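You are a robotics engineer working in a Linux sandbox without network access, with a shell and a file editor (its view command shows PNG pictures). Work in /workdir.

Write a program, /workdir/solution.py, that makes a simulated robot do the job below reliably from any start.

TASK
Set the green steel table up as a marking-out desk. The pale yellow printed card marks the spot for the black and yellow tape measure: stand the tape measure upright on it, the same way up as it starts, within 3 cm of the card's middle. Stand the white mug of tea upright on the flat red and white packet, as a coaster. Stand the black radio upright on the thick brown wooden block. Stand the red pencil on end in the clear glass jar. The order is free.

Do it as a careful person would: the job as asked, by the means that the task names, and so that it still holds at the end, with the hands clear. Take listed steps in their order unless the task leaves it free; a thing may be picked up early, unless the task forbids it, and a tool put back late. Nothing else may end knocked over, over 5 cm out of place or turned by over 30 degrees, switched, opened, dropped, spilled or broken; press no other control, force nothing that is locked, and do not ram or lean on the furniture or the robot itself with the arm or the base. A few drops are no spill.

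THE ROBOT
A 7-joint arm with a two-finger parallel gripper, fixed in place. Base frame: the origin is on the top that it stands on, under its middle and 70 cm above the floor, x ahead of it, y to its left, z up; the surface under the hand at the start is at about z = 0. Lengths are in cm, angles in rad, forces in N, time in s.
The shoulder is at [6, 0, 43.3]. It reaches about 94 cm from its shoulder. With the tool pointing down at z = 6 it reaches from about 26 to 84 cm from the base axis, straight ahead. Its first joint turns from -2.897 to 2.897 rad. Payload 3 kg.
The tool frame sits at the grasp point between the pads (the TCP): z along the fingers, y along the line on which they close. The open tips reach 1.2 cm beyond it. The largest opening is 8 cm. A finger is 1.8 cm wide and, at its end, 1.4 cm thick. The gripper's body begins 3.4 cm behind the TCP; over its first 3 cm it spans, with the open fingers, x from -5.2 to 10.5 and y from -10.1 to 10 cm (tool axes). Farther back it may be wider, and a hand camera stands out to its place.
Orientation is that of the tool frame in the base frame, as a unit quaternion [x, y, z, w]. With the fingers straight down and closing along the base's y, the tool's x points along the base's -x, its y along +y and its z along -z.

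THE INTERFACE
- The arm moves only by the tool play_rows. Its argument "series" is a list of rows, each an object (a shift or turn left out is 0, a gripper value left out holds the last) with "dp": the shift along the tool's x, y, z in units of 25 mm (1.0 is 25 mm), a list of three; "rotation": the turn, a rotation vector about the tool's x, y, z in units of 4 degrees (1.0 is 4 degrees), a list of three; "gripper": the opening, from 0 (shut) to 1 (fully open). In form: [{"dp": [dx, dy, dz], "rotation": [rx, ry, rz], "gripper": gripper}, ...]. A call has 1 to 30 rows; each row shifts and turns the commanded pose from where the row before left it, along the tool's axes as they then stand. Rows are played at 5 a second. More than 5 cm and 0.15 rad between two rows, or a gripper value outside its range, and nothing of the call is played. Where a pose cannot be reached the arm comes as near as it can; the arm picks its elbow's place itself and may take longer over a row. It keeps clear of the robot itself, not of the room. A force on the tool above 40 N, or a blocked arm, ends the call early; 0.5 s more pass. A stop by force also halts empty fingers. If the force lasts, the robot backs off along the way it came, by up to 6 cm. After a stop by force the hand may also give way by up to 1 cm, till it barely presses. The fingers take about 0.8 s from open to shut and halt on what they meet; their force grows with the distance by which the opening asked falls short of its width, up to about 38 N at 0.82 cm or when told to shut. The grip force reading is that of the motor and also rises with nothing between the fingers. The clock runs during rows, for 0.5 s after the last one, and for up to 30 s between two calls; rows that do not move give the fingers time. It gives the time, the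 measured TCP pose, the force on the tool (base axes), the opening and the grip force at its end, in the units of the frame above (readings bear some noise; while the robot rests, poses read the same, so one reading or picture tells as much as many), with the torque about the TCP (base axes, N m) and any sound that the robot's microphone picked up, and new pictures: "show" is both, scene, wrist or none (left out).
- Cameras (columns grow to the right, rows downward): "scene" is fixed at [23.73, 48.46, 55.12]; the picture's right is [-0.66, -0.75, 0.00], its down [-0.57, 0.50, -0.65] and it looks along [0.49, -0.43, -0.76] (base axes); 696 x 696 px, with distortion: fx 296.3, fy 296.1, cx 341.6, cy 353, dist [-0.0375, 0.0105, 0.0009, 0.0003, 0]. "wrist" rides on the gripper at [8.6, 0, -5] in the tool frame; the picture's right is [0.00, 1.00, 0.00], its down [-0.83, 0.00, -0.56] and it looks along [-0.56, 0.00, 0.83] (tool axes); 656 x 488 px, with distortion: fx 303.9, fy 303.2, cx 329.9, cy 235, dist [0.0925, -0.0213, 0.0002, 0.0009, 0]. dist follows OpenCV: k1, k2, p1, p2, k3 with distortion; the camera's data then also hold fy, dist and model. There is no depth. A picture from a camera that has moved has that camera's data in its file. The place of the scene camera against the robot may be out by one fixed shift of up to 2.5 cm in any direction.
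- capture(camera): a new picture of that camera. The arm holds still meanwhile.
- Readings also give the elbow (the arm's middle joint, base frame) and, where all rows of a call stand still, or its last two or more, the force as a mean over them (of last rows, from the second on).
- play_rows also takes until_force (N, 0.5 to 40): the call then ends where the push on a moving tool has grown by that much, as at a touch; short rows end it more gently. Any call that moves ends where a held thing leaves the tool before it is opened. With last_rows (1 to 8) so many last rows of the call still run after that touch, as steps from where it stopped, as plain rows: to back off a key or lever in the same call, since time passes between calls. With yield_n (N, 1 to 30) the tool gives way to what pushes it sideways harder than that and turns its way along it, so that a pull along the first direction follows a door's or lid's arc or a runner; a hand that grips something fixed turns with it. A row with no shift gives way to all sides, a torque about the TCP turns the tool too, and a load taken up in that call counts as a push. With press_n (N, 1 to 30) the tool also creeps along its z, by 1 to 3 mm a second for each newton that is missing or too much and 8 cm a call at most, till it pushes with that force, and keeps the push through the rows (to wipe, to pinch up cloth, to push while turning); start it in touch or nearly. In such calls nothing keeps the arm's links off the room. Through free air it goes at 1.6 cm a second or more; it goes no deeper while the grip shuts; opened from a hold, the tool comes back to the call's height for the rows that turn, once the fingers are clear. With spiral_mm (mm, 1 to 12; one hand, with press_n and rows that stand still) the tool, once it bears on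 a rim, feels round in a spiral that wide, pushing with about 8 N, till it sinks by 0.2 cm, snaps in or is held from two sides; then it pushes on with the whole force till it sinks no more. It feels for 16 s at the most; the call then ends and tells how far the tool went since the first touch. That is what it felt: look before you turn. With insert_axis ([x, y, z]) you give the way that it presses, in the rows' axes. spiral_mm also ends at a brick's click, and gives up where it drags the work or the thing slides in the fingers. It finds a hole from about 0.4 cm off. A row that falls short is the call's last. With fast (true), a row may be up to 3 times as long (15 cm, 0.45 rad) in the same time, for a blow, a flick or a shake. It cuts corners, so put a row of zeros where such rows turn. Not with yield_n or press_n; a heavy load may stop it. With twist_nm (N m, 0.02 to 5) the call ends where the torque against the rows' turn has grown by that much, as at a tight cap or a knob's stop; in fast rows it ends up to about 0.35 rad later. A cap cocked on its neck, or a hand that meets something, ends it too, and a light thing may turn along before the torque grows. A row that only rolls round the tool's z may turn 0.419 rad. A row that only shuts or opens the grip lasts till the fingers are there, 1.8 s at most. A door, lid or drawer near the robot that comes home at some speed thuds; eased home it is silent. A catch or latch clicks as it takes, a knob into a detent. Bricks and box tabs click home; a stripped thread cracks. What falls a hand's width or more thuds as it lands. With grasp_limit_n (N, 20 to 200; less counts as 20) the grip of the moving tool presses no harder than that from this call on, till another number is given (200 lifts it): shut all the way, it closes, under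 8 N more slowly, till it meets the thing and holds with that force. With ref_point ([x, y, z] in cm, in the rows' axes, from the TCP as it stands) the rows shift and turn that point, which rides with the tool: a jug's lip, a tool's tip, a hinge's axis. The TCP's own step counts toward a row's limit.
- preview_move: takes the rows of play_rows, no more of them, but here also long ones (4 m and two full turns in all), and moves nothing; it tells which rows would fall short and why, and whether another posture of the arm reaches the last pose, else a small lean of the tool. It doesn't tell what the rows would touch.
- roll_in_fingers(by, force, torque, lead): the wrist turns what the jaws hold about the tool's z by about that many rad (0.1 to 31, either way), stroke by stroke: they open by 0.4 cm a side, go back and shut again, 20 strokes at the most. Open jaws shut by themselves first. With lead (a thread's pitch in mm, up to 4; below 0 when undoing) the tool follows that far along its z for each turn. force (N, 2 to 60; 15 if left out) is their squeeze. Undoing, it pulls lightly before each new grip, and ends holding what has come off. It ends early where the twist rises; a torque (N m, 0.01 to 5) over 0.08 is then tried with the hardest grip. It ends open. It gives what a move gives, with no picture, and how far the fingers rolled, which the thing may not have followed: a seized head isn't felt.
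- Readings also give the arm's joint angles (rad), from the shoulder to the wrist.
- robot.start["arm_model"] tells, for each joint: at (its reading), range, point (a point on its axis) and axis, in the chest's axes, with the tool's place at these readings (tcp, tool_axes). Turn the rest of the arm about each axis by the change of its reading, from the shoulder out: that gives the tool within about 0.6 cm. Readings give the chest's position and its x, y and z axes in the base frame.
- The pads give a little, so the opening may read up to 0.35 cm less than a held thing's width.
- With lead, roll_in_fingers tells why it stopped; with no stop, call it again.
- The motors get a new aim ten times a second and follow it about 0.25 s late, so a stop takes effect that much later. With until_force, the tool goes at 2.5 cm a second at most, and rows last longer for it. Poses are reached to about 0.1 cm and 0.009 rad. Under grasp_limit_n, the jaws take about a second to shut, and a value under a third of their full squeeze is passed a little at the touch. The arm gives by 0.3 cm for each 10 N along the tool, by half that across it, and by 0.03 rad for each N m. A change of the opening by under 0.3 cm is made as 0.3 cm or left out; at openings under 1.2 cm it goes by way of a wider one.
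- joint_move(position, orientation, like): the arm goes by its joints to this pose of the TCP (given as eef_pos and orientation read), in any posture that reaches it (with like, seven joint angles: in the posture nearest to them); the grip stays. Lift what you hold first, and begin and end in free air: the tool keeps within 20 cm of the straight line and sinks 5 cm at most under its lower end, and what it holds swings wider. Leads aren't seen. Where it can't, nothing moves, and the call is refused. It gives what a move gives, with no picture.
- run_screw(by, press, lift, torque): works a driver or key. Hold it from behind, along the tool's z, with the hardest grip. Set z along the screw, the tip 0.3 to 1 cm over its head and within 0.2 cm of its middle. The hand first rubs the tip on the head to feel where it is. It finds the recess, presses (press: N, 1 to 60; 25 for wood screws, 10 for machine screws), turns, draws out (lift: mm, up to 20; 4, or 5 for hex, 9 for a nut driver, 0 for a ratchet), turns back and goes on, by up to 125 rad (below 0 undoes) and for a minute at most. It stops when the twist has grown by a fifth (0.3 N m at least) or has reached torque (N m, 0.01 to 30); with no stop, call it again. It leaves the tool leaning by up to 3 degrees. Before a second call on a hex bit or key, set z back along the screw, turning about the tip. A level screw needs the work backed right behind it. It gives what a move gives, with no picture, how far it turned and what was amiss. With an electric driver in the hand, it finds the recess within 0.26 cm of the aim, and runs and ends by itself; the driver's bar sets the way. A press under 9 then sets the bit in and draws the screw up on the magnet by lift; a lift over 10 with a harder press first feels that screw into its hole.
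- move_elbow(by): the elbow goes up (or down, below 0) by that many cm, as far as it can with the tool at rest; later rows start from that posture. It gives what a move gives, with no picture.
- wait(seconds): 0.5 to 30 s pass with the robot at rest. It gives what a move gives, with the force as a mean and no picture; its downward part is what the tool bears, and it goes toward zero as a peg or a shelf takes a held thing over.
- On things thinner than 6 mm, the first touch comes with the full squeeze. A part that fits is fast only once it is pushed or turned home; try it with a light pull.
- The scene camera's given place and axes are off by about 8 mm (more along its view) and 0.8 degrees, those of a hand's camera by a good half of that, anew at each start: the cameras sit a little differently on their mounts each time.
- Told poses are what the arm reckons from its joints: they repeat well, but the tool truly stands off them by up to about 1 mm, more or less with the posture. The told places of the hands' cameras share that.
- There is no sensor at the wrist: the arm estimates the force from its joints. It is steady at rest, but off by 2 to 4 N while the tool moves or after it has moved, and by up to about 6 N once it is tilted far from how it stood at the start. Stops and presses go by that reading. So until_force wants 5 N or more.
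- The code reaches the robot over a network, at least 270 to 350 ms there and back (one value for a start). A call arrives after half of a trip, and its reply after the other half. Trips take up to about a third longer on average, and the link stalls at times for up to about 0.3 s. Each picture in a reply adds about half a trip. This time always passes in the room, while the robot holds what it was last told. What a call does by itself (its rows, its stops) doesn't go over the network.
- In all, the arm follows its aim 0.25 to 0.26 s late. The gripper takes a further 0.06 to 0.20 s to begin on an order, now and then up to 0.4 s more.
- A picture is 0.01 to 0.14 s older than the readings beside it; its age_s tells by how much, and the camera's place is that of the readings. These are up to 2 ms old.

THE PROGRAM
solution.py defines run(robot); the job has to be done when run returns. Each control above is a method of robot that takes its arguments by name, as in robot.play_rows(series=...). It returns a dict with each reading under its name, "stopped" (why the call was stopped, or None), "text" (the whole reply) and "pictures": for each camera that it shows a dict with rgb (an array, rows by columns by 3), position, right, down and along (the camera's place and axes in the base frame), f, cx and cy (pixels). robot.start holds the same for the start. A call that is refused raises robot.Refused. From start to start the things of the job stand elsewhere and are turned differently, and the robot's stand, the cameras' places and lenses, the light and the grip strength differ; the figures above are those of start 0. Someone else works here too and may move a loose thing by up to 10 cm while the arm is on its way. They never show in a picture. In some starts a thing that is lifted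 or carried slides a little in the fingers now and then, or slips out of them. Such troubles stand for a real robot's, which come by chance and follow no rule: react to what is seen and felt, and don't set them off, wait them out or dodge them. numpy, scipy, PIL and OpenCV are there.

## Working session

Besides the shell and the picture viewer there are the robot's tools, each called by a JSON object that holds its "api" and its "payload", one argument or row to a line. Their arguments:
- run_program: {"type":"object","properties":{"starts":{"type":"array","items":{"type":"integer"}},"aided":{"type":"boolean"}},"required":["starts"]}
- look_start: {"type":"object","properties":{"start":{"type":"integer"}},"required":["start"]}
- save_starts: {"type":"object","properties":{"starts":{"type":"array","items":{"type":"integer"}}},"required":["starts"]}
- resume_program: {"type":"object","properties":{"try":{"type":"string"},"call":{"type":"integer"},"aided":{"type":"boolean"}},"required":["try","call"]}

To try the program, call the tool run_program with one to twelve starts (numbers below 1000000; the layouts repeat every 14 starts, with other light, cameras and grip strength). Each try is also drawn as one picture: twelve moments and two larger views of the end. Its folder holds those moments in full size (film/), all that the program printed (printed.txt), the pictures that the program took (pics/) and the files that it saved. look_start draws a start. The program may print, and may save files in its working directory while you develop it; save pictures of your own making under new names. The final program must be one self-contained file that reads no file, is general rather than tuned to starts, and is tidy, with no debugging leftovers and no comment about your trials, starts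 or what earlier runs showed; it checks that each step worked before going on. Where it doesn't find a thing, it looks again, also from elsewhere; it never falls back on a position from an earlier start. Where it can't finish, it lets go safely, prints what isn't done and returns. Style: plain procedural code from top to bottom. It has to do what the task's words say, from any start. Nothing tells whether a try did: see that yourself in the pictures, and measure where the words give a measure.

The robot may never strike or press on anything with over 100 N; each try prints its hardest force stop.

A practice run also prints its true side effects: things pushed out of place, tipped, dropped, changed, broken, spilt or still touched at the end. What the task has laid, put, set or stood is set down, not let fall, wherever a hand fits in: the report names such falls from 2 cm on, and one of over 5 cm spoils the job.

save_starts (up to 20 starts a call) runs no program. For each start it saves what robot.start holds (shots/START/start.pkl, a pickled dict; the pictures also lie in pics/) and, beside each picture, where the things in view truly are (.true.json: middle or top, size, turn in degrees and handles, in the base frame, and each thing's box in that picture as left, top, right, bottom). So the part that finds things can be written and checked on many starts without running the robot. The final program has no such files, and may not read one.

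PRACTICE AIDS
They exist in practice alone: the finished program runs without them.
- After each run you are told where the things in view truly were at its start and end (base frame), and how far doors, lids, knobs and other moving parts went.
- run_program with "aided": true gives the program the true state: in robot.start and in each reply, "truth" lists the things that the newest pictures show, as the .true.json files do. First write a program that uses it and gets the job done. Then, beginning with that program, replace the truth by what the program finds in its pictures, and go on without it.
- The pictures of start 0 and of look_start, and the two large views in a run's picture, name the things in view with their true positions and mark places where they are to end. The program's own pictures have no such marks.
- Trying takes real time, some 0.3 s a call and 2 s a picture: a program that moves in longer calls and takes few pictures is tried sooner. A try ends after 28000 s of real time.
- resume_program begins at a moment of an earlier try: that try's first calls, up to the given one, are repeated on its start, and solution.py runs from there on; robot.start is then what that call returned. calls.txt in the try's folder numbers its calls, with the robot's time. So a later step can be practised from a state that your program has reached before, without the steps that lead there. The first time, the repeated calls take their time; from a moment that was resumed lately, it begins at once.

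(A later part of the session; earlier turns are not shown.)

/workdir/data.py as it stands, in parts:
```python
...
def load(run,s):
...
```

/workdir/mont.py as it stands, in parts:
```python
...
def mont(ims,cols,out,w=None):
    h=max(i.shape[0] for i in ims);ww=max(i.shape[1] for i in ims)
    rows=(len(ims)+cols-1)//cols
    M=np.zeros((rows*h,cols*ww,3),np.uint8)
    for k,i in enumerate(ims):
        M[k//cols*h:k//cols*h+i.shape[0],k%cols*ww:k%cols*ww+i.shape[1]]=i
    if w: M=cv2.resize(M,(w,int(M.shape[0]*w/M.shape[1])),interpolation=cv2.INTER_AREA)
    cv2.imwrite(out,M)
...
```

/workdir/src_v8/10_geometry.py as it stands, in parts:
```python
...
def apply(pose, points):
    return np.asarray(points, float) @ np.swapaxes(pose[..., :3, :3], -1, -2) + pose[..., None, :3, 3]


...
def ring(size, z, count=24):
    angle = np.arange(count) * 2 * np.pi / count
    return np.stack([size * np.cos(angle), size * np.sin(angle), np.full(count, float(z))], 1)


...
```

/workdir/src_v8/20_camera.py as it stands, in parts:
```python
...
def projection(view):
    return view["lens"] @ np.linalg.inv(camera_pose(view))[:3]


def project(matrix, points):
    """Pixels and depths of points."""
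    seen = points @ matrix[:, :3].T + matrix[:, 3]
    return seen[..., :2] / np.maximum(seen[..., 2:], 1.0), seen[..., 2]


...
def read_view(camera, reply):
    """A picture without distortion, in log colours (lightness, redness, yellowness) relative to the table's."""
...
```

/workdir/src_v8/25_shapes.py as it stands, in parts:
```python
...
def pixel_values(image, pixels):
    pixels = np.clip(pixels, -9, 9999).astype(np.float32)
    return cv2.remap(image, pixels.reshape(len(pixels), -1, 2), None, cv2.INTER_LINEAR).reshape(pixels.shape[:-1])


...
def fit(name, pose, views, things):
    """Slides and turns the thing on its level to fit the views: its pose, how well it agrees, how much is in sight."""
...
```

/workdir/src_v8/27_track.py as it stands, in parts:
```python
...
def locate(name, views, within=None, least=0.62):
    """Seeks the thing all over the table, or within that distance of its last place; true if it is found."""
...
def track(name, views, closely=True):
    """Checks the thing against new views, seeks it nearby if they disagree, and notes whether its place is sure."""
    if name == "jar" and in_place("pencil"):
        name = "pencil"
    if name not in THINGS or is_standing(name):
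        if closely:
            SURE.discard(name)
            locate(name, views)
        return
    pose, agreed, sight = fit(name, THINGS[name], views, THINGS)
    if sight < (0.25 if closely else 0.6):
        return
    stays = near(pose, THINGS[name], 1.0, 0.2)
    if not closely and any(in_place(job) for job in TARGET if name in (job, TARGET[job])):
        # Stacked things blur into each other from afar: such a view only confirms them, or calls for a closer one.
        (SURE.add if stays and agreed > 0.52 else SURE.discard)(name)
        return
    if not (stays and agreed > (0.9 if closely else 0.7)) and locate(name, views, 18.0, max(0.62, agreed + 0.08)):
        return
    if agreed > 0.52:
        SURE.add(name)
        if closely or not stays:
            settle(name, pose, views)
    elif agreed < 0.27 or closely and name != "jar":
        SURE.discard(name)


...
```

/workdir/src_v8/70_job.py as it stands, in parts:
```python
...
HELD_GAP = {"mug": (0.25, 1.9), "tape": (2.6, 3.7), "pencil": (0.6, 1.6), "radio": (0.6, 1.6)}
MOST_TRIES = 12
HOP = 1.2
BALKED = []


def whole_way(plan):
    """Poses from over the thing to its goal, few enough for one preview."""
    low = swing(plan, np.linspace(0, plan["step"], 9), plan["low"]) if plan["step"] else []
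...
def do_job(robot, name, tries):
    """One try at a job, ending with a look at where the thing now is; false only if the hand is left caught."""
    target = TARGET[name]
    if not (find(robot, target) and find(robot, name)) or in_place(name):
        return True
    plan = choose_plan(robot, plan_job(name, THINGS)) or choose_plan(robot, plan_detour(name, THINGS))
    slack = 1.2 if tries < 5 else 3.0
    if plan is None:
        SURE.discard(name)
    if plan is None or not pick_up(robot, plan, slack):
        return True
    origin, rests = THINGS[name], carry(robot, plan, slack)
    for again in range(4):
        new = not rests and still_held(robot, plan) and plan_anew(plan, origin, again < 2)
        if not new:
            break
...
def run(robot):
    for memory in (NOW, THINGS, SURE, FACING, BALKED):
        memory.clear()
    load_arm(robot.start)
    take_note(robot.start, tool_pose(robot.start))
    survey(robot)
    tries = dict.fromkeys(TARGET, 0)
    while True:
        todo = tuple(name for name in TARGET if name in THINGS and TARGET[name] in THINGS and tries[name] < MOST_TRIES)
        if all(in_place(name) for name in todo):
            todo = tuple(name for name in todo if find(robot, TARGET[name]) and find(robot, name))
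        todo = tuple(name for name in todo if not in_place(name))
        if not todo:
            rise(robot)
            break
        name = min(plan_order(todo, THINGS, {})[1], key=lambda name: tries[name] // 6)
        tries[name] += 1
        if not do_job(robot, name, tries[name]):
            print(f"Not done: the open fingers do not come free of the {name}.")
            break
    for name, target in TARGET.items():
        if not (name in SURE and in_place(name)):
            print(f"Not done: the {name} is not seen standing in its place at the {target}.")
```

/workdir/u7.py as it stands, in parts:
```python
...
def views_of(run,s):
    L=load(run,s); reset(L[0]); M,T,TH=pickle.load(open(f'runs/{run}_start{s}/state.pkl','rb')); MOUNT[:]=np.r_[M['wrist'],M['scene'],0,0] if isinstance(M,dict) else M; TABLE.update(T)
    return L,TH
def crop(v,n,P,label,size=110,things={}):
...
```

```bash
cd /workdir; cat > u84.py <<'E'
from u7 import *
R=pickle.load(open('v/t0.pkl','rb'))+pickle.load(open('v/t1.pkl','rb'))
o=[]
for run,s,n,q,si,d,w in sorted([x for x in R if x[2]=='jar'],key=lambda x:x[3])[:9]+[x for x in R if x[2]=='jar' and x[1] in (228,225,239)]:
    L,TH=views_of(run,s); T=next(r['things'] for r in L if len(r.get('things') or ())==8)
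    v=read_view('scene',L[0]); o.append(crop(v,'jar',T['jar'],'%d %.2f'%(s,fit('jar',T['jar'],[v],T)[1]),110))
    px=project(projection(v),apply(T['jar'],ring(2.0,0.3)))[0]
    print(s,q,w,np.percentile([pixel_values(v['colour'][...,k].copy(),px[None])[0] for k in range(3)],(10,50,90),axis=1).T.round(2).tolist())
mont(o,6,'v/a.png')
E
OMP_NUM_THREADS=1 python u84.py
```

```text
250 0.3 (0.83, 6.6) [[-0.03, 0.66, 0.85], [-0.07, -0.06, -0.06], [-0.27, -0.26, -0.2]]
155 0.49 (0, 0) [[0.35, 0.39, 0.42], [-0.0, 0.0, 0.0], [-0.2, -0.19, -0.19]]
243 0.61 (0, 0) [[-0.15, -0.05, 0.03], [-0.05, -0.04, -0.02], [-0.18, -0.15, -0.11]]
173 0.63 (0, 0) [[-0.13, -0.11, -0.09], [-0.05, -0.03, -0.01], [-0.16, -0.14, -0.13]]
159 0.64 (0, 0) [[-0.07, 0.03, 0.2], [-0.05, -0.03, -0.01], [-0.19, -0.17, -0.1]]
118 0.69 (0, 0) [[-0.17, -0.09, -0.06], [-0.06, -0.04, -0.02], [-0.15, -0.13, -0.12]]
201 0.78 (0, 0) [[-0.07, -0.02, 0.07], [-0.05, -0.03, -0.02], [-0.18, -0.17, -0.13]]
196 0.84 (0.65, 1.5) [[-0.09, -0.01, 0.16], [-0.07, -0.07, -0.06], [-0.23, -0.2, -0.19]]
238 0.85 (0.71, 5.9) [[-0.05, 0.07, 0.09], [-0.05, -0.04, -0.04], [-0.2, -0.2, -0.17]]
225 1.01 (0.89, 2.7) [[-0.18, -0.17, -0.14], [-0.07, -0.06, -0.05], [-0.17, -0.16, -0.14]]
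228 0.94 (0.81, 7.2) [[-0.11, -0.05, -0.02], [-0.07, -0.07, -0.06], [-0.21, -0.2, -0.19]]
239 0.92 (0.81, 3.0) [[-0.17, -0.14, -0.11], [-0.07, -0.06, -0.05], [-0.19, -0.19, -0.18]]
```

View /workdir/v/a.png

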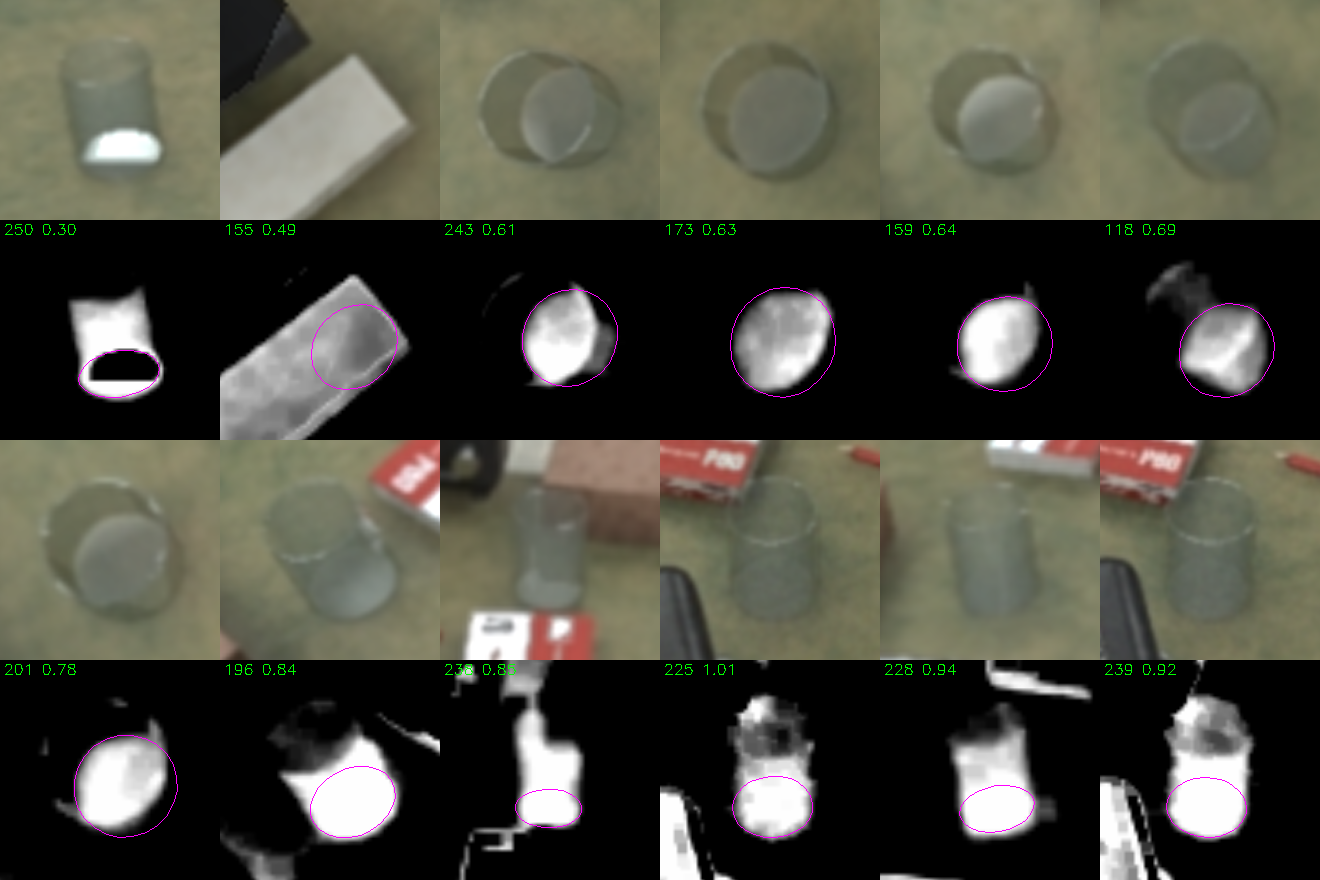

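```bash
cd /workdir; python - <<'E'
import re
p='src/27_track.py'; s=open(p).read()
old='''    if not (stays and agreed > (0.9 if closely else 0.7)) and locate(name, views, 18.0, max(0.62, agreed + 0.08)):
        return
'''
new='''    # To the fixed camera the jar's wall may look more like its base than the base itself does.
    trusted = [view for view in views if name != "jar" or view["camera"] == "wrist"]
    if not (stays and agreed > (0.9 if closely else 0.7)) and locate(name, trusted, 18.0, max(0.62, agreed + 0.08)):
        return
'''
assert old in s; open(p,'w').write(s.replace(old,new))
p='src/70_job.py'; s=open(p).read()
old='''    slack = 1.2 if tries < 5 else 3.0
'''
new='''    slack = SLACKS[tries - 1]
'''
assert old in s; s=s.replace(old,new)
old='''MOST_TRIES = 12
HOP = 1.2
BALKED = []
'''
new='''HOP = 1.2
BALKED = []

# For each try at a job, how far other things may seem to shift meanwhile before it is called off.
SLACKS = [1.2] * 4 + [3.0] * 4 + [10.0] * 4
'''
assert old in s; s=s.replace(old,new)
old="tries[name] < MOST_TRIES)"
new="tries[name] < len(SLACKS))"
assert old in s; s=s.replace(old,new)
open(p,'w').write(s)
E
grep -n MOST_TRIES src/*.py; ./mk.sh; awk 'length>120' src/[0-8]*.py; cat src/50_move.py; cat src/30_arm.py | sed -n 1,181p
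```

```text
1631 ../solution.py
# ---------------------------------------------------------------------------
# Moving
# ---------------------------------------------------------------------------

NOW = {}


def tool_pose(reply):
    pose = shift(*reply["eef_pos"])
    pose[:3, :3] = Rotation.from_quat(reply["orientation"]).as_matrix()
    return pose


def take_note(reply, aim):
    """Keeps a reply and the pose from which the next rows start; true if the tool is where it was sent."""
    tool = tool_pose(reply)
    arrived = not reply["stopped"] and near(tool, aim, 1.0, 0.08)
    NOW.update(reply=reply, tool=tool, aim=aim if arrived else tool)
    return arrived


def rows_through(poses, start):
    rows = []
    for before, pose in zip([start, *poses], poses):
        rows.append({"dp": ((pose[:3, 3] - before[:3, 3]) @ before[:3, :3] / 2.5).tolist(),
                     "rotation": (np.degrees(rotation_between(before, pose)) / 4).tolist()})
    return rows


def play(robot, poses, gap=None, **options):
    """Moves the tool through the poses; true if it came to the last one without a stop."""
    rows = rows_through(poses, NOW["aim"])
    if gap is not None:
        rows[0]["gripper"] = float(np.clip(gap / 8, 0, 1))
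    try:
        reply = robot.play_rows(series=rows, **options)
    except robot.Refused:
        return False
    return take_note(reply, poses[-1])


def eased(path, speed):
    """Pieces of a path, given as a function of its share, each beginning and ending at rest."""
    poses = path(np.linspace(0, 1, 9))
    length = np.linalg.norm(np.diff(poses[:, :3, 3], axis=0), axis=1).max() * 8
    angle = np.linalg.norm(rotation_between(poses[:-1], poses[1:]), axis=1).max() * 8
    rows = 1.6 * max(length, 33 * angle) / (0.2 * speed)
    count = int(rows // 27) + 1
    steps = np.arange(1, int(rows / count) + 3) / (int(rows / count) + 2)
    return [path((piece + (1 - np.cos(np.pi * steps)) / 2) / count) for piece in range(count)]


def straight(corners, speed):
    return [piece for a, b in zip(corners, corners[1:]) if not np.allclose(a, b, atol=0.003)
            for piece in eased(lambda shares: line(a, b, shares), speed)]


def travel(robot, pieces, gap=None, **options):
    """Plays the pieces of a way in few calls; true if the tool came to its end."""
    calls = []
    for piece in pieces:
        if not calls or len(calls[-1]) + len(piece) > 30:
            calls.append([])
        calls[-1] += list(piece)
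    return all(play(robot, poses, gap, **options) for poses in calls)


def go(robot, corners, speed=22.0, gap=None, **options):
    return travel(robot, straight([NOW["aim"], *corners], speed), gap, **options)


def in_reach(robot, poses):
    """Asks the robot whether it can pass through the poses from where it is."""
    try:
        return "short" not in robot.preview_move(series=rows_through(poses, NOW["aim"]))["text"]
    except robot.Refused:
        return False


def jump(robot, pose, splits=2):
    """Goes by the joints to a pose high over the table, with the elbow up; in stages if need be."""
    joints = inverse(pose[None])[0]
    try:
        reply = robot.joint_move(position=pose[:3, 3].tolist(), like=joints[0].tolist(),
                                 orientation=Rotation.from_matrix(pose[:3, :3]).as_quat().tolist())
    except robot.Refused:
        halfway = station(forward((joints + NOW["reply"]["joint angles"]) / 2)[0][0])
        return splits > 0 and jump(robot, halfway, splits - 1) and jump(robot, pose, splits - 1)
    return take_note(reply, pose)


def rise(robot):
    """Takes the empty hand up to its station."""
    return NOW["tool"][2, 3] > STATION_HEIGHT - 3 or go(robot, way_out(NOW["aim"])[1:])


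def feel_down(robot, depth, force):
    """Lowers the tool gently by at most depth; true if it met something."""
    count = min(30, int(np.ceil(depth / 0.15)))
    play(robot, line(NOW["aim"], raised(NOW["aim"], -depth), np.arange(1, count + 1) / count), until_force=force)
    return bool(NOW["reply"]["stopped"])


def set_gap(robot, gap):
    """Moves the fingers, anew if a stop halts them, and gives their opening."""
    for _ in range(3):
        if play(robot, [NOW["aim"]] * 3, gap):
            break
    return NOW["reply"]["finger_gap"]
# ---------------------------------------------------------------------------
# The arm's kinematics and its room to move
# ---------------------------------------------------------------------------

ARM = {}

# Each thing's bulk in its own frame: (round, middle, half size).
SOLIDS = {
    "card": [(False, (0, 0, 0.05), (6.35, 3.8, 0.05))],
    "packet": [(False, (0, 0, 1.25), (5.5, 5.5, 1.25))],
    "block": [(False, (0, 0, 3), (14, 7, 3))],
    "jar": [(True, (0, 0, 4.5), (3.5, 3.5, 4.5))],
    "pencil": [(False, (0, 0, 0.4), (5.5, 0.65, 0.4))],
    "tape": [(False, (0, 0, 2.2), (3.6, 1.7, 2.2)), (False, (0, 0, 5.5), (2.4, 1.7, 1.2))],
    "mug": [(True, (0, 0, 4.75), (4.0, 4.0, 4.75)), (False, (5.8, 0, 5.3), (1.8, 0.8, 3.2))],
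    "radio": [(False, (0, 0, 7.9), (13, 4.4, 7.9)), (False, (0, 0, 17.4), (9.6, 0.7, 1.7)),
              (False, (0, 0, 5.6), (12, 6, 1.5))],
}
STAND = [(False, (-2.5, 3.5, 5), (18, 18.5, 5.3)), (True, (6, 0, 25), (9, 9, 25)),
         (True, (-16, 16.5, 50), (5, 5, 50))]

PALM = np.vstack([
    lattice((-2.2, 0, 2.2), np.linspace(-10.1, 10.1, 9), (-3.4,)),
    lattice((-3.2, 3.2), np.linspace(-10.1, 10.1, 7), (-6.5, -10)),
    lattice((-5.2,), (-3, 0, 3), (-3.4, -6.5, -10)),
    lattice((5.5, 8, 10.5), (-2.6, 0, 2.6), (-3.4,)),
    lattice((7, 11), (-2.6, 2.6), (-6.5,)),
])


def finger_points(gap):
    half = np.vstack([lattice((-0.9, 0.9), (gap / 2, gap / 2 + 1.4), (1.2, -0.6)),
                      lattice((-1, 1), (gap / 2 + 0.6, gap / 2 + 2.6), (-2.4,))])
    return np.vstack([half, half * (1, -1, 1)])


def solid_points(name):
    """Points over the outside of a thing, in its own frame."""
    points = []
    for is_round, middle, half in SOLIDS[name]:
        steps = [np.linspace(-h, h, int(np.ceil(h / 1.6)) + 1) for h in half]
        if is_round:
            part = np.vstack([ring(half[0], z, 12) for z in steps[2]])
        else:
            part = lattice(*steps)
            part = part[(np.abs(part) > np.array(half) - 1e-6).any(1)]
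        points.append(part + middle)
    return np.vstack(points)


SURFACE = {name: solid_points(name) for name in SOLIDS}


def feet(name):
    return SURFACE[name][SURFACE[name][:, 2] < 5]


def solid_distance(points, solids, pose):
    local = (points - pose[:3, 3]) @ pose[:3, :3]
    nearest = np.full(points.shape[:-1], 50.0)
    for is_round, middle, half in solids:
        out = np.abs(local - middle)
        if is_round:
            out = np.stack([np.hypot(out[..., 0], out[..., 1]) - half[0], out[..., 2] - half[2]], -1)
        else:
            out = out - half
        nearest = np.minimum(nearest, np.linalg.norm(np.maximum(out, 0), axis=-1) + np.minimum(out.max(-1), 0))
    return nearest


def room_distance(points, things, skip=()):
    """How far points are from the stand, the clutter on the table and the things."""
    nearest = np.minimum(solid_distance(points, STAND, np.eye(4)), clutter_distance(points))
    for name, pose in things.items():
        if name not in skip:
            nearest = np.minimum(nearest, solid_distance(points, SOLIDS[name], pose))
    return nearest


def load_arm(start):
    model = start["arm_model"]
    chest = np.eye(4)
    chest[:3, :3] = np.array(start["chest axes"], float).T
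    chest[:3, 3] = start["chest position"]
    tool = np.eye(4)
    tool[:3, :3] = Rotation.from_matrix(np.array(model["tool_axes"], float).T).as_matrix()
    tool[:3, 3] = model["tcp"]
    axes = np.array(model["axis"], float) @ chest[:3, :3].T
    axes /= np.linalg.norm(axes, axis=1, keepdims=True)
    ARM.update(at=np.array(model["at"], float), range=np.array(model["range"], float), axes=axes,
               points=apply(chest, model["point"]), tool=chest @ tool,
               cross=np.array([np.cross(np.eye(3), axis) for axis in axes]))
    ARM["shoulder"] = ARM["points"][1]
    upper, fore = ARM["points"][3] - ARM["shoulder"], ARM["points"][4] - ARM["points"][3]
    ARM["span"] = np.linalg.norm(upper) + np.linalg.norm(fore)


def forward(joints):
    """Tool poses, joint points and joint axes for rows of joint angles."""
    count = len(joints)
    link = np.tile(np.eye(4), (count, 1, 1))
    points, axes = np.empty((count, 7, 3)), np.empty((count, 7, 3))
    for i in range(7):
        axes[:, i] = link[:, :3, :3] @ ARM["axes"][i]
        points[:, i] = link[:, :3, :3] @ ARM["points"][i] + link[:, :3, 3]
        angle, cross = (joints[:, i] - ARM["at"][i])[:, None, None], ARM["cross"][i]
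        step = np.tile(np.eye(4), (count, 1, 1))
        step[:, :3, :3] += np.sin(angle) * cross + (1 - np.cos(angle)) * (cross @ cross)
        step[:, :3, 3] = ARM["points"][i] - step[:, :3, :3] @ ARM["points"][i]
        link = link @ step
    return link @ ARM["tool"], points, axes


def azimuth(poses):
    return np.arctan2(poses[..., 1, 3] - ARM["shoulder"][1], poses[..., 0, 3] - ARM["shoulder"][0])


def radius(poses):
    return np.linalg.norm(poses[..., :2, 3] - ARM["shoulder"][:2], axis=-1)


def inverse(poses, joints=None, rounds=40):
    """Joint angles, with the elbow up, for tool poses; and whether they reach them."""
    low, high = ARM["range"][:, 0] + 0.04, ARM["range"][:, 1] - 0.04
    low[3] = 0.5
    if joints is None:
        middle = ARM["range"][6].mean()
        joints = np.tile([0, 0.5, 0, 1.8, 0, 0.9, 0], (len(poses), 1))
        joints[:, 0] = azimuth(poses)
        joints[:, 6] = middle + wrap(azimuth(poses) - heading(poses, 1) + np.pi / 2 - middle)
    for step in range(rounds + 1):
        joints = np.clip(joints, low, high)
        tool, points, axes = forward(joints)
        spin = np.einsum("nij,nj->ni", tool[:, :3, :3], rotation_between(tool, poses))
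        error = np.hstack([poses[:, :3, 3] - tool[:, :3, 3], 25 * spin])
        if step == rounds:
            return joints, np.linalg.norm(error, axis=1) < 0.12
        jacobian = np.concatenate([np.cross(axes, tool[:, None, :3, 3] - points), 25 * axes], 2)
        pull = np.zeros_like(joints)
        if step < rounds - 5:
            pull[:, 2], pull[:, 4] = -0.3 * joints[:, 2], -0.03 * joints[:, 4]
        error -= np.einsum("nij,ni->nj", jacobian, pull)
        normal = np.swapaxes(jacobian, 1, 2) @ jacobian + 0.6 * np.eye(6)
        change = pull + (jacobian @ np.linalg.solve(normal, error[..., None]))[..., 0]
        joints = joints + change / np.maximum(1, np.abs(change).max(1, keepdims=True) / 0.35)


def arm_balls(joints):
    """Middles and radii of balls that cover the wrist and the forearm."""
    tool, points, axes = forward(joints)
    tcp, along, elbow, wrist = tool[:, :3, 3], tool[:, :3, 2], points[:, 3], points[:, 4]
    middles = [tcp - 13 * along, tcp - 19 * along, tcp - 25 * along, (tcp - 21 * along + wrist) / 2, wrist,
               wrist + 8 * axes[:, 5], wrist + 7 * axes[:, 5] - 9 * axes[:, 4],
               wrist + 4 * axes[:, 5] - 18 * axes[:, 4], wrist - 27 * axes[:, 4], elbow]
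    return np.stack(middles, 1), np.array([5.2, 5.5, 5.5, 6, 6, 6, 5.5, 6.5, 7, 9])


def strain(joints):
    """A cost that grows toward the joints' limits and toward a stretched arm."""
    margin = np.minimum(joints - ARM["range"][:, 0], ARM["range"][:, 1] - joints)
    return (12 * (np.maximum(0.45 - margin, 0) ** 2).sum(1) + 6 * np.maximum(1.1 - joints[:, 3], 0) ** 2
            + 0.1 * joints[:, 4] ** 2)


def clearance(poses, joints, things, name, grasps=None, target=None):
    """The least room round the hand and the arm, and round the held thing if grasps are given."""
    others = {key: pose for key, pose in things.items() if key not in (name, "card")}
    palm, (middles, radii) = apply(poses, PALM), arm_balls(joints)
    middles, radii = middles[:, :-2], radii[:-2] + 0.5
    rooms = [room_distance(palm, others), palm[..., 2], room_distance(middles, others) - radii, middles[..., 2] - radii,
             room_distance(apply(poses, finger_points(OPENING[name])), others) + 0.4]
    if grasps is not None:
        # A thing that stands close by something may stay that close while it leaves.
        held, resting = apply(poses @ np.linalg.inv(grasps), SURFACE[name]), apply(things[name], SURFACE[name])
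        leaving = np.maximum(1 - np.linalg.norm((held - resting)[..., :2], axis=-1) / 4, 0)
        allowance = np.maximum(1.5 - room_distance(resting, others, (target,)), 0)
        rooms.append(room_distance(held, others, (target,)) + leaving * allowance)
    elif name in things:
        rooms += [3 * solid_distance(palm, SOLIDS[name], things[name]) - 1,
                  solid_distance(middles, SOLIDS[name], things[name]) - radii]
    return np.hstack(rooms).min(1)
```

{"api": "run_program", "payload": {
  "starts": [250]
}}

```text
start 250: the program ran to its end; ended at 390 s after 150 calls; force stops 0; side effects: none; picture: runs/039_start250/film.png
truly, at the start (base frame, cm): tape measure middle [21.9, -62.7, 3.3], turned 0.0 degrees; job card middle [25.3, -38.1, 0.0], turned 64.0 degrees; mug middle [44.3, -63.2, 4.8], turned -38.0 degrees; disc packet middle [44.6, -45.4, 1.3], turned 41.0 degrees; radio middle [29.0, 9.3, 9.6], turned -178.0 degrees; timber offcut middle [67.0, 12.7, 3.0], turned -38.0 degrees; carpenter pencil middle [46.2, -15.7, 0.4], turned 177.0 degrees; brush jar top [67.1, -27.8, 0.4], turned 115.0 degrees
truly, at the end (base frame, cm): tape measure middle [25.3, -38.0, 3.4], turned 4.0 degrees; job card middle [25.3, -38.1, 0.0], turned 64.0 degrees; mug middle [46.0, -45.9, 7.2], turned -23.0 degrees; disc packet middle [44.6, -45.4, 1.2], turned 41.0 degrees; radio middle [67.2, 12.3, 15.6], turned 142.0 degrees; timber offcut middle [67.0, 12.7, 3.0], turned -38.0 degrees; carpenter pencil middle [67.0, -27.7, 5.9], turned 130.0 degrees; brush jar top [67.1, -27.8, 0.4], turned 114.0 degrees; brush jar middle [67.1, -27.8, 4.5], turned 114.0 degrees
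truly, parts that move: radio volume knob turns from 0 (shut) to 270 (open) degrees: 0 at the start, 0 to 0 on the way, 0 at the end; radio tuning knob turns from 0 (shut) to 270 (open) degrees: 0 at the start, 0 to 0 on the way, 0 at the end
```

{"api": "run_program", "payload": {
  "starts": [260,261,262,263,264,265,266,267,268,269,270,271]
}}

```text
start 260: the program ran to its end; ended at 434 s after 160 calls; force stops 0; side effects: none; picture: runs/040_start260/film.png
truly, at the start (base frame, cm): tape measure middle [43.5, -46.8, 3.3], turned 0.0 degrees; job card middle [46.4, -33.1, 0.0], turned 154.0 degrees; mug middle [44.4, -57.1, 4.8], turned -3.0 degrees; disc packet middle [66.6, -54.9, 1.3], turned -130.0 degrees; radio middle [40.0, 7.6, 9.6], turned -41.0 degrees; timber offcut middle [69.6, 7.0, 3.0], turned 112.0 degrees; carpenter pencil middle [62.3, -35.7, 0.4], turned 45.0 degrees; brush jar top [56.2, -18.1, 0.4], turned -65.0 degrees
truly, at the end (base frame, cm): tape measure middle [46.5, -33.1, 3.4], turned 4.0 degrees; job card middle [46.4, -33.1, 0.0], turned 154.0 degrees; mug middle [68.2, -54.6, 7.2], turned 6.0 degrees; disc packet middle [66.6, -54.9, 1.2], turned -130.0 degrees; radio middle [70.3, 7.2, 15.6], turned -69.0 degrees; timber offcut middle [69.6, 7.0, 3.0], turned 112.0 degrees; carpenter pencil middle [56.2, -18.1, 5.9], turned 53.0 degrees; brush jar top [56.2, -18.1, 0.4], turned -65.0 degrees; radio tuning knob middle [69.0, -3.8, 11.6], turned to 0.0 degrees (shut 0.0, open 270.0); brush jar middle [56.2, -18.1, 4.5], turned -65.0 degrees; radio volume knob middle [67.3, 0.5, 11.6], turned to 0.0 degrees (shut 0.0, open 270.0)
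truly, parts that move: radio tuning knob turns from 0 (shut) to 270 (open) degrees: 0 at the start, 0 to 0 on the way, 0 at the end; radio volume knob turns from 0 (shut) to 270 (open) degrees: 0 at the start, 0 to 0 on the way, 0 at the end

start 261: the program ran to its end; ended at 338 s after 118 calls; force stops 0; side effects: none; picture: runs/040_start261/film.png
truly, at the start (base frame, cm): tape measure middle [47.5, -58.7, 3.3], turned 0.0 degrees; job card middle [48.0, -51.8, 0.0], turned 0.0 degrees; mug middle [62.2, -63.9, 4.8], turned -144.0 degrees; disc packet middle [73.2, -48.3, 1.3], turned -47.0 degrees; radio middle [40.6, 1.4, 9.6], turned -79.0 degrees; timber offcut middle [69.5, -15.7, 3.0], turned -74.0 degrees; carpenter pencil middle [46.5, -42.2, 0.4], turned 173.0 degrees; brush jar top [51.6, -25.2, 0.4], turned 55.0 degrees; long timber middle [-9.5, -48.8, 1.3], turned 1.0 degrees; long timber middle [-9.5, -32.8, 1.3], turned 1.0 degrees; long timber middle [-9.5, -64.8, 1.3], turned 1.0 degrees
truly, at the end (base frame, cm): tape measure middle [48.1, -51.8, 3.4], turned 0.0 degrees; job card middle [48.0, -51.8, 0.0], turned 0.0 degrees; mug middle [71.9, -49.2, 7.2], turned -136.0 degrees; disc packet middle [73.2, -48.3, 1.2], turned -47.0 degrees; radio middle [70.4, -15.5, 15.6], turned -75.0 degrees; timber offcut middle [69.5, -15.7, 3.0], turned -74.0 degrees; carpenter pencil middle [51.8, -24.9, 5.9], turned 54.0 degrees; brush jar top [51.6, -25.2, 0.4], turned 55.0 degrees; radio volume knob middle [66.7, -21.9, 11.6], turned to 0.0 degrees (shut 0.0, open 270.0); radio tuning knob middle [67.9, -26.4, 11.6], turned to 0.0 degrees (shut 0.0, open 270.0); brush jar middle [51.6, -25.2, 4.5], turned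 55.0 degrees
truly, parts that move: radio tuning knob turns from 0 (shut) to 270 (open) degrees: 0 at the start, 0 to 0 on the way, 0 at the end; radio volume knob turns from 0 (shut) to 270 (open) degrees: 0 at the start, 0 to 0 on the way, 0 at the end

start 262: the program ran to its end; ended at 340 s after 124 calls; force stops 0; side effects: none; picture: runs/040_start262/film.png
truly, at the start (base frame, cm): tape measure middle [48.1, -31.5, 3.3], turned 0.0 degrees; job card middle [52.7, -60.4, 0.0], turned -66.0 degrees; mug middle [70.7, -49.1, 4.8], turned -144.0 degrees; disc packet middle [70.4, -31.1, 1.3], turned -129.0 degrees; radio middle [43.5, 0.2, 9.6], turned -15.0 degrees; timber offcut middle [77.5, 0.0, 3.0], turned 0.0 degrees; carpenter pencil middle [51.7, -21.5, 0.4], turned 73.0 degrees; long timber middle [-4.0, -50.0, 1.3], turned 1.0 degrees; long timber middle [-4.0, -34.0, 1.3], turned 1.0 degrees
truly, at the end (base frame, cm): tape measure middle [52.9, -60.3, 3.4], turned -6.0 degrees; job card middle [52.7, -60.4, 0.0], turned -66.0 degrees; mug middle [69.0, -32.3, 7.2], turned -128.0 degrees; disc packet middle [70.4, -31.1, 1.2], turned -129.0 degrees; radio middle [77.7, 0.7, 15.6], turned -1.0 degrees; timber offcut middle [77.5, 0.0, 3.0], turned 0.0 degrees; carpenter pencil middle [67.0, -14.2, 5.9], turned -27.0 degrees; brush jar top [66.7, -14.3, 0.4], turned -28.0 degrees; radio volume knob middle [82.9, -4.5, 11.6], turned to 0.0 degrees (shut 0.0, open 270.0); brush jar middle [66.7, -14.3, 4.5], turned -28.0 degrees; radio tuning knob middle [87.5, -4.5, 11.6], turned to 0.0 degrees (shut 0.0, open 270.0)
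truly, parts that move: radio volume knob turns from 0 (shut) to 270 (open) degrees: 0 at the start, 0 to 0 on the way, 0 at the end; radio tuning knob turns from 0 (shut) to 270 (open) degrees: 0 at the start, 0 to 0 on the way, 0 at the end

start 263: the program ran to its end; ended at 341 s after 117 calls; force stops 0; side effects: none; picture: runs/040_start263/film.png
truly, at the start (base frame, cm): tape measure middle [42.3, -42.5, 3.3], turned 0.0 degrees; job card middle [45.0, -37.0, 0.0], turned 0.0 degrees; mug middle [65.7, -54.1, 4.8], turned 86.0 degrees; disc packet middle [62.6, -26.3, 1.3], turned 117.0 degrees; radio middle [35.4, 4.0, 9.6], turned 157.0 degrees; timber offcut middle [63.7, 12.7, 3.0], turned 81.0 degrees; carpenter pencil middle [50.6, -19.0, 0.4], turned -59.0 degrees; brush jar middle [39.0, -23.0, 4.5], turned -125.0 degrees
truly, at the end (base frame, cm): tape measure middle [44.9, -36.9, 3.4], turned 0.0 degrees; job card middle [45.0, -37.0, 0.0], turned 0.0 degrees; mug middle [62.0, -24.4, 7.2], turned 99.0 degrees; disc packet middle [62.6, -26.3, 1.2], turned 117.0 degrees; radio middle [63.9, 12.5, 15.6], turned -99.0 degrees; timber offcut middle [63.7, 12.7, 3.0], turned 81.0 degrees; carpenter pencil middle [39.2, -23.2, 5.9], turned -61.0 degrees; brush jar top [39.0, -23.0, 0.4], turned -125.0 degrees; brush jar middle [39.0, -23.0, 4.5], turned -125.0 degrees; radio tuning knob middle [57.3, 3.6, 11.6], turned to 0.0 degrees (shut 0.0, open 270.0)
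truly, parts that move: radio volume knob turns from 0 (shut) to 270 (open) degrees: 0 at the start, 0 to 0 on the way, 0 at the end; radio tuning knob turns from 0 (shut) to 270 (open) degrees: 0 at the start, 0 to 0 on the way, 0 at the end

start 264: the program ran to its end; ended at 445 s after 154 calls; force stops 0; side effects: none; picture: runs/040_start264/film.png
truly, at the start (base frame, cm): tape measure middle [21.9, -62.7, 3.3], turned 0.0 degrees; job card middle [25.3, -38.1, 0.0], turned 64.0 degrees; mug middle [44.3, -63.2, 4.8], turned -38.0 degrees; disc packet middle [44.6, -45.4, 1.3], turned 41.0 degrees; radio middle [29.0, 9.3, 9.6], turned -178.0 degrees; timber offcut middle [67.0, 12.7, 3.0], turned -38.0 degrees; carpenter pencil middle [46.2, -15.7, 0.4], turned 177.0 degrees; brush jar top [67.1, -27.8, 0.4], turned 115.0 degrees; brush jar middle [67.1, -27.8, 4.5], turned 115.0 degrees
truly, at the end (base frame, cm): tape measure middle [25.4, -38.1, 3.4], turned 4.0 degrees; job card middle [25.3, -38.1, 0.0], turned 64.0 degrees; mug middle [46.1, -46.0, 7.2], turned -19.0 degrees; disc packet middle [44.6, -45.4, 1.2], turned 41.0 degrees; radio middle [67.0, 12.6, 15.6], turned 142.0 degrees; timber offcut middle [67.0, 12.7, 3.0], turned -38.0 degrees; carpenter pencil middle [67.1, -27.7, 5.9], turned -91.0 degrees; brush jar top [67.1, -27.8, 0.4], turned 114.0 degrees; brush jar middle [67.1, -27.8, 4.5], turned 114.0 degrees
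truly, parts that move: radio volume knob turns from 0 (shut) to 270 (open) degrees: 0 at the start, 0 to 0 on the way, 0 at the end; radio tuning knob turns from 0 (shut) to 270 (open) degrees: 0 at the start, 0 to 0 on the way, 0 at the end

start 265: the program ran to its end; ended at 602 s after 215 calls; force stops 0; side effects: none; picture: runs/040_start265/film.png
truly, at the start (base frame, cm): tape measure middle [41.8, -64.8, 3.3], turned 0.0 degrees; job card middle [43.3, -54.8, 0.0], turned -62.0 degrees; mug middle [62.9, -62.5, 4.8], turned 155.0 degrees; disc packet middle [64.0, -43.1, 1.3], turned 23.0 degrees; radio middle [35.3, -6.3, 9.6], turned -4.0 degrees; timber offcut middle [71.7, 4.8, 3.0], turned 170.0 degrees; carpenter pencil middle [69.4, -29.8, 0.4], turned 34.0 degrees; brush jar top [47.4, -20.6, 0.4], turned 114.0 degrees; radio tuning knob middle [44.8, -12.1, 5.6], turned to 0.0 degrees (shut 0.0, open 270.0); radio volume knob middle [40.1, -11.8, 5.6], turned to 0.0 degrees (shut 0.0, open 270.0); brush jar middle [47.4, -20.6, 4.5], turned 114.0 degrees
truly, at the end (base frame, cm): tape measure middle [43.4, -54.8, 3.4], turned -2.0 degrees; job card middle [43.3, -54.8, 0.0], turned -62.0 degrees; mug middle [62.1, -43.0, 7.2], turned 169.0 degrees; disc packet middle [64.0, -43.1, 1.2], turned 23.0 degrees; radio middle [70.7, 6.0, 15.6], turned -12.0 degrees; timber offcut middle [71.7, 4.8, 3.0], turned 170.0 degrees; carpenter pencil middle [47.0, -20.8, 5.9], turned -74.0 degrees; brush jar top [47.4, -20.6, 0.4], turned 114.0 degrees; brush jar middle [47.4, -20.6, 4.5], turned 114.0 degrees
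truly, parts that move: radio tuning knob turns from 0 (shut) to 270 (open) degrees: 0 at the start, 0 to 0 on the way, 0 at the end; radio volume knob turns from 0 (shut) to 270 (open) degrees: 0 at the start, 0 to 0 on the way, 0 at the end

start 266: the program ran to its end; ended at 404 s after 148 calls; force stops 0; side effects: none; picture: runs/040_start266/film.png
truly, at the start (base frame, cm): tape measure middle [36.1, -13.2, 3.3], turned -45.0 degrees; job card middle [38.6, 11.3, 0.0], turned -102.0 degrees; mug middle [46.8, -5.3, 4.8], turned 98.0 degrees; disc packet middle [57.6, 7.4, 1.3], turned 50.0 degrees; radio middle [64.3, 43.1, 9.6], turned -45.0 degrees; timber offcut middle [86.1, 19.7, 3.0], turned -45.0 degrees; carpenter pencil middle [49.1, 18.6, 0.4], turned 153.0 degrees; brush jar top [66.4, 16.5, 0.4], turned 6.0 degrees
truly, at the end (base frame, cm): tape measure middle [38.6, 11.5, 3.4], turned 4.0 degrees; job card middle [38.6, 11.3, 0.0], turned -102.0 degrees; mug middle [57.2, 9.4, 7.2], turned 112.0 degrees; disc packet middle [57.6, 7.4, 1.2], turned 50.0 degrees; radio middle [87.2, 19.9, 15.6], turned -46.0 degrees; timber offcut middle [86.1, 19.7, 3.0], turned -45.0 degrees; carpenter pencil middle [66.2, 16.9, 5.9], turned -59.0 degrees; brush jar top [66.3, 16.5, 0.4], turned 7.0 degrees; radio volume knob middle [87.1, 12.6, 11.6], turned to 0.0 degrees (shut 0.0, open 270.0); brush jar middle [66.3, 16.5, 4.5], turned 7.0 degrees; radio tuning knob middle [90.3, 9.2, 11.6], turned to 0.0 degrees (shut 0.0, open 270.0)
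truly, parts that move: radio volume knob turns from 0 (shut) to 270 (open) degrees: 0 at the start, 0 to 0 on the way, 0 at the end; radio tuning knob turns from 0 (shut) to 270 (open) degrees: 0 at the start, 0 to 0 on the way, 0 at the end

start 267: the program ran to its end; ended at 359 s after 126 calls; force stops 0; side effects: none; picture: runs/040_start267/film.png
truly, at the start (base frame, cm): tape measure middle [32.1, -64.9, 3.3], turned 0.0 degrees; job card middle [51.3, -39.7, 0.0], turned 2.0 degrees; mug middle [62.7, -58.4, 4.8], turned 34.0 degrees; disc packet middle [44.7, -27.4, 1.3], turned 177.0 degrees; radio middle [36.6, 10.7, 9.6], turned -65.0 degrees; timber offcut middle [62.8, -3.1, 3.0], turned 81.0 degrees; carpenter pencil middle [25.8, -28.3, 0.4], turned -14.0 degrees; brush jar top [35.0, -13.2, 0.4], turned 62.0 degrees; brush jar middle [35.0, -13.2, 4.5], turned 62.0 degrees
truly, at the end (base frame, cm): tape measure middle [51.3, -39.6, 3.4], turned 32.0 degrees; job card middle [51.3, -39.7, 0.0], turned 2.0 degrees; mug middle [45.5, -25.9, 7.2], turned 54.0 degrees; disc packet middle [44.7, -27.4, 1.2], turned 177.0 degrees; radio middle [63.7, -3.4, 15.6], turned -99.0 degrees; timber offcut middle [62.8, -3.1, 3.0], turned 81.0 degrees; carpenter pencil middle [35.1, -13.2, 5.9], turned -60.0 degrees; brush jar top [35.0, -13.2, 0.4], turned 61.0 degrees; radio tuning knob middle [57.1, -12.4, 11.6], turned to 0.0 degrees (shut 0.0, open 270.0); radio volume knob middle [57.8, -7.8, 11.6], turned to 0.0 degrees (shut 0.0, open 270.0); brush jar middle [35.0, -13.2, 4.5], turned 61.0 degrees
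truly, parts that move: radio tuning knob turns from 0 (shut) to 270 (open) degrees: 0 at the start, 0 to 0 on the way, 0 at the end; radio volume knob turns from 0 (shut) to 270 (open) degrees: 0 at the start, 0 to 0 on the way, 0 at the end

start 268: the program ran to its end; ended at 368 s after 127 calls; force stops 0; side effects: none; picture: runs/040_start268/film.png
truly, at the start (base frame, cm): tape measure middle [90.4, -3.7, 3.3], turned 45.0 degrees; job card middle [74.0, 11.5, 0.0], turned -9.0 degrees; mug middle [86.6, 2.8, 4.8], turned -139.0 degrees; disc packet middle [79.8, 30.5, 1.3], turned 150.0 degrees; radio middle [25.2, 28.0, 9.6], turned 123.0 degrees; timber offcut middle [48.1, 60.2, 3.0], turned 96.0 degrees; carpenter pencil middle [62.7, 34.3, 0.4], turned 88.0 degrees; brush jar top [64.7, 45.9, 0.4], turned -133.0 degrees; radio tuning knob middle [24.2, 39.1, 5.6], turned to 0.0 degrees (shut 0.0, open 270.0)
truly, at the end (base frame, cm): tape measure middle [74.0, 11.7, 3.4], turned 96.0 degrees; job card middle [74.0, 11.5, 0.0], turned -9.0 degrees; mug middle [79.6, 28.5, 7.2], turned -90.0 degrees; disc packet middle [79.8, 30.5, 1.2], turned 150.0 degrees; radio middle [47.2, 60.4, 15.6], turned 97.0 degrees; timber offcut middle [48.1, 60.2, 3.0], turned 96.0 degrees; carpenter pencil middle [64.6, 46.2, 5.9], turned -78.0 degrees; brush jar top [64.7, 45.9, 0.4], turned -133.0 degrees; brush jar middle [64.7, 45.9, 4.5], turned -133.0 degrees; radio volume knob middle [51.7, 66.2, 11.6], turned to 0.0 degrees (shut 0.0, open 270.0); radio tuning knob middle [51.2, 70.8, 11.6], turned to 0.0 degrees (shut 0.0, open 270.0)
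truly, parts that move: radio tuning knob turns from 0 (shut) to 270 (open) degrees: 0 at the start, 0 to 0 on the way, 0 at the end; radio volume knob turns from 0 (shut) to 270 (open) degrees: 0 at the start, 0 to 0 on the way, 0 at the end

start 269: the program ran to its end; ended at 364 s after 128 calls; force stops 0; side effects: none; picture: runs/040_start269/film.png
truly, at the start (base frame, cm): tape measure middle [84.1, -10.9, 3.3], turned 45.0 degrees; job card middle [67.3, 8.3, 0.0], turned 53.0 degrees; mug middle [86.2, 9.4, 4.8], turned -49.0 degrees; disc packet middle [72.3, 30.9, 1.3], turned -155.0 degrees; radio middle [22.7, 23.7, 9.6], turned -98.0 degrees; timber offcut middle [39.5, 57.8, 3.0], turned -14.0 degrees; carpenter pencil middle [55.2, 17.5, 0.4], turned 92.0 degrees; brush jar top [55.6, 35.3, 0.4], turned -29.0 degrees; brush jar middle [55.6, 35.3, 4.5], turned -29.0 degrees; radio volume knob middle [16.9, 19.3, 5.6], turned to 0.0 degrees (shut 0.0, open 270.0); radio tuning knob middle [16.3, 14.6, 5.6], turned to 0.0 degrees (shut 0.0, open 270.0)
truly, at the end (base frame, cm): tape measure middle [67.4, 8.4, 3.4], turned 53.0 degrees; job card middle [67.3, 8.3, 0.0], turned 53.0 degrees; mug middle [73.5, 29.7, 7.2], turned -37.0 degrees; disc packet middle [72.3, 30.9, 1.2], turned -155.0 degrees; radio middle [40.0, 57.9, 15.6], turned -13.0 degrees; timber offcut middle [39.5, 57.8, 3.0], turned -14.0 degrees; carpenter pencil middle [55.4, 35.2, 5.9], turned -135.0 degrees; brush jar top [55.6, 35.3, 0.4], turned -29.0 degrees; radio tuning knob middle [48.4, 50.6, 11.6], turned to 0.0 degrees (shut 0.0, open 270.0); radio volume knob middle [43.9, 51.7, 11.6], turned to 0.0 degrees (shut 0.0, open 270.0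); brush jar middle [55.6, 35.3, 4.5], turned -29.0 degrees
truly, parts that move: radio volume knob turns from 0 (shut) to 270 (open) degrees: 0 at the start, 0 to 0 on the way, 0 at the end; radio tuning knob turns from 0 (shut) to 270 (open) degrees: 0 at the start, 0 to 0 on the way, 0 at the end

start 270: the program ran to its end; ended at 516 s after 174 calls; force stops 0; side effects: none; picture: runs/040_start270/film.png
truly, at the start (base frame, cm): tape measure middle [54.4, -58.4, 3.3], turned 0.0 degrees; job card middle [47.7, -41.0, 0.0], turned -91.0 degrees; mug middle [75.3, -59.6, 4.8], turned 124.0 degrees; disc packet middle [62.5, -38.2, 1.3], turned -86.0 degrees; radio middle [41.9, 12.1, 9.6], turned -174.0 degrees; timber offcut middle [74.1, -5.2, 3.0], turned 105.0 degrees; carpenter pencil middle [39.2, -19.7, 0.4], turned 80.0 degrees; brush jar top [57.6, -15.2, 0.4], turned 83.0 degrees; radio volume knob middle [36.2, 16.7, 5.6], turned to 0.0 degrees (shut 0.0, open 270.0); radio tuning knob middle [31.5, 16.2, 5.6], turned to 159.9 degrees (shut 0.0, open 270.0); brush jar middle [57.6, -15.2, 4.5], turned 83.0 degrees
truly, at the end (base frame, cm): tape measure middle [47.7, -41.1, 3.4], turned -1.0 degrees; job card middle [47.7, -41.0, 0.0], turned -91.0 degrees; mug middle [62.1, -36.2, 7.2], turned 112.0 degrees; disc packet middle [62.5, -38.2, 1.2], turned -86.0 degrees; radio middle [73.4, -5.5, 15.6], turned 105.0 degrees; timber offcut middle [74.1, -5.2, 3.0], turned 105.0 degrees; carpenter pencil middle [57.6, -15.2, 5.9], turned -82.0 degrees; brush jar top [57.6, -15.2, 0.4], turned 83.0 degrees; brush jar middle [57.6, -15.2, 4.5], turned 83.0 degrees
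truly, parts that move: radio volume knob turns from 0 (shut) to 270 (open) degrees: 0 at the start, 0 to 0 on the way, 0 at the end; radio tuning knob turns from 0 (shut) to 270 (open) degrees: 159.9 at the start, 159.9 to 159.9 on the way, 159.9 at the end

start 271: the program ran to its end; ended at 403 s after 140 calls; force stops 0; side effects: none; picture: runs/040_start271/film.png
truly, at the start (base frame, cm): tape measure middle [47.2, 16.6, 3.3], turned 0.0 degrees; job card middle [27.0, 30.7, 0.0], turned 92.0 degrees; mug middle [31.8, 10.3, 4.8], turned 14.0 degrees; disc packet middle [43.8, 37.6, 1.3], turned -118.0 degrees; radio middle [15.0, 75.9, 9.6], turned 0.0 degrees; timber offcut middle [47.0, 74.7, 3.0], turned 0.0 degrees; carpenter pencil middle [25.6, 43.9, 0.4], turned 165.0 degrees; brush jar top [38.5, 54.9, 0.4], turned 178.0 degrees
truly, at the end (base frame, cm): tape measure middle [27.2, 30.7, 3.4], turned 31.0 degrees; job card middle [27.0, 30.7, 0.0], turned 92.0 degrees; mug middle [45.6, 38.3, 7.2], turned 15.0 degrees; disc packet middle [43.8, 37.6, 1.2], turned -118.0 degrees; radio middle [47.2, 73.9, 15.6], turned 0.0 degrees; timber offcut middle [47.0, 74.7, 3.0], turned 0.0 degrees; carpenter pencil middle [39.8, 55.7, 5.9], turned 148.0 degrees; brush jar top [38.4, 54.9, 0.4], turned 178.0 degrees; radio volume knob middle [52.4, 68.7, 11.6], turned to 0.0 degrees (shut 0.0, open 270.0); radio tuning knob middle [57.0, 68.7, 11.6], turned to 0.0 degrees (shut 0.0, open 270.0); brush jar middle [38.4, 54.9, 4.5], turned 178.0 degrees
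truly, parts that move: radio volume knob turns from 0 (shut) to 270 (open) degrees: 0 at the start, 0 to 0 on the way, 0 at the end; radio tuning knob turns from 0 (shut) to 270 (open) degrees: 0 at the start, 0 to 0 on the way, 0 at the end
```

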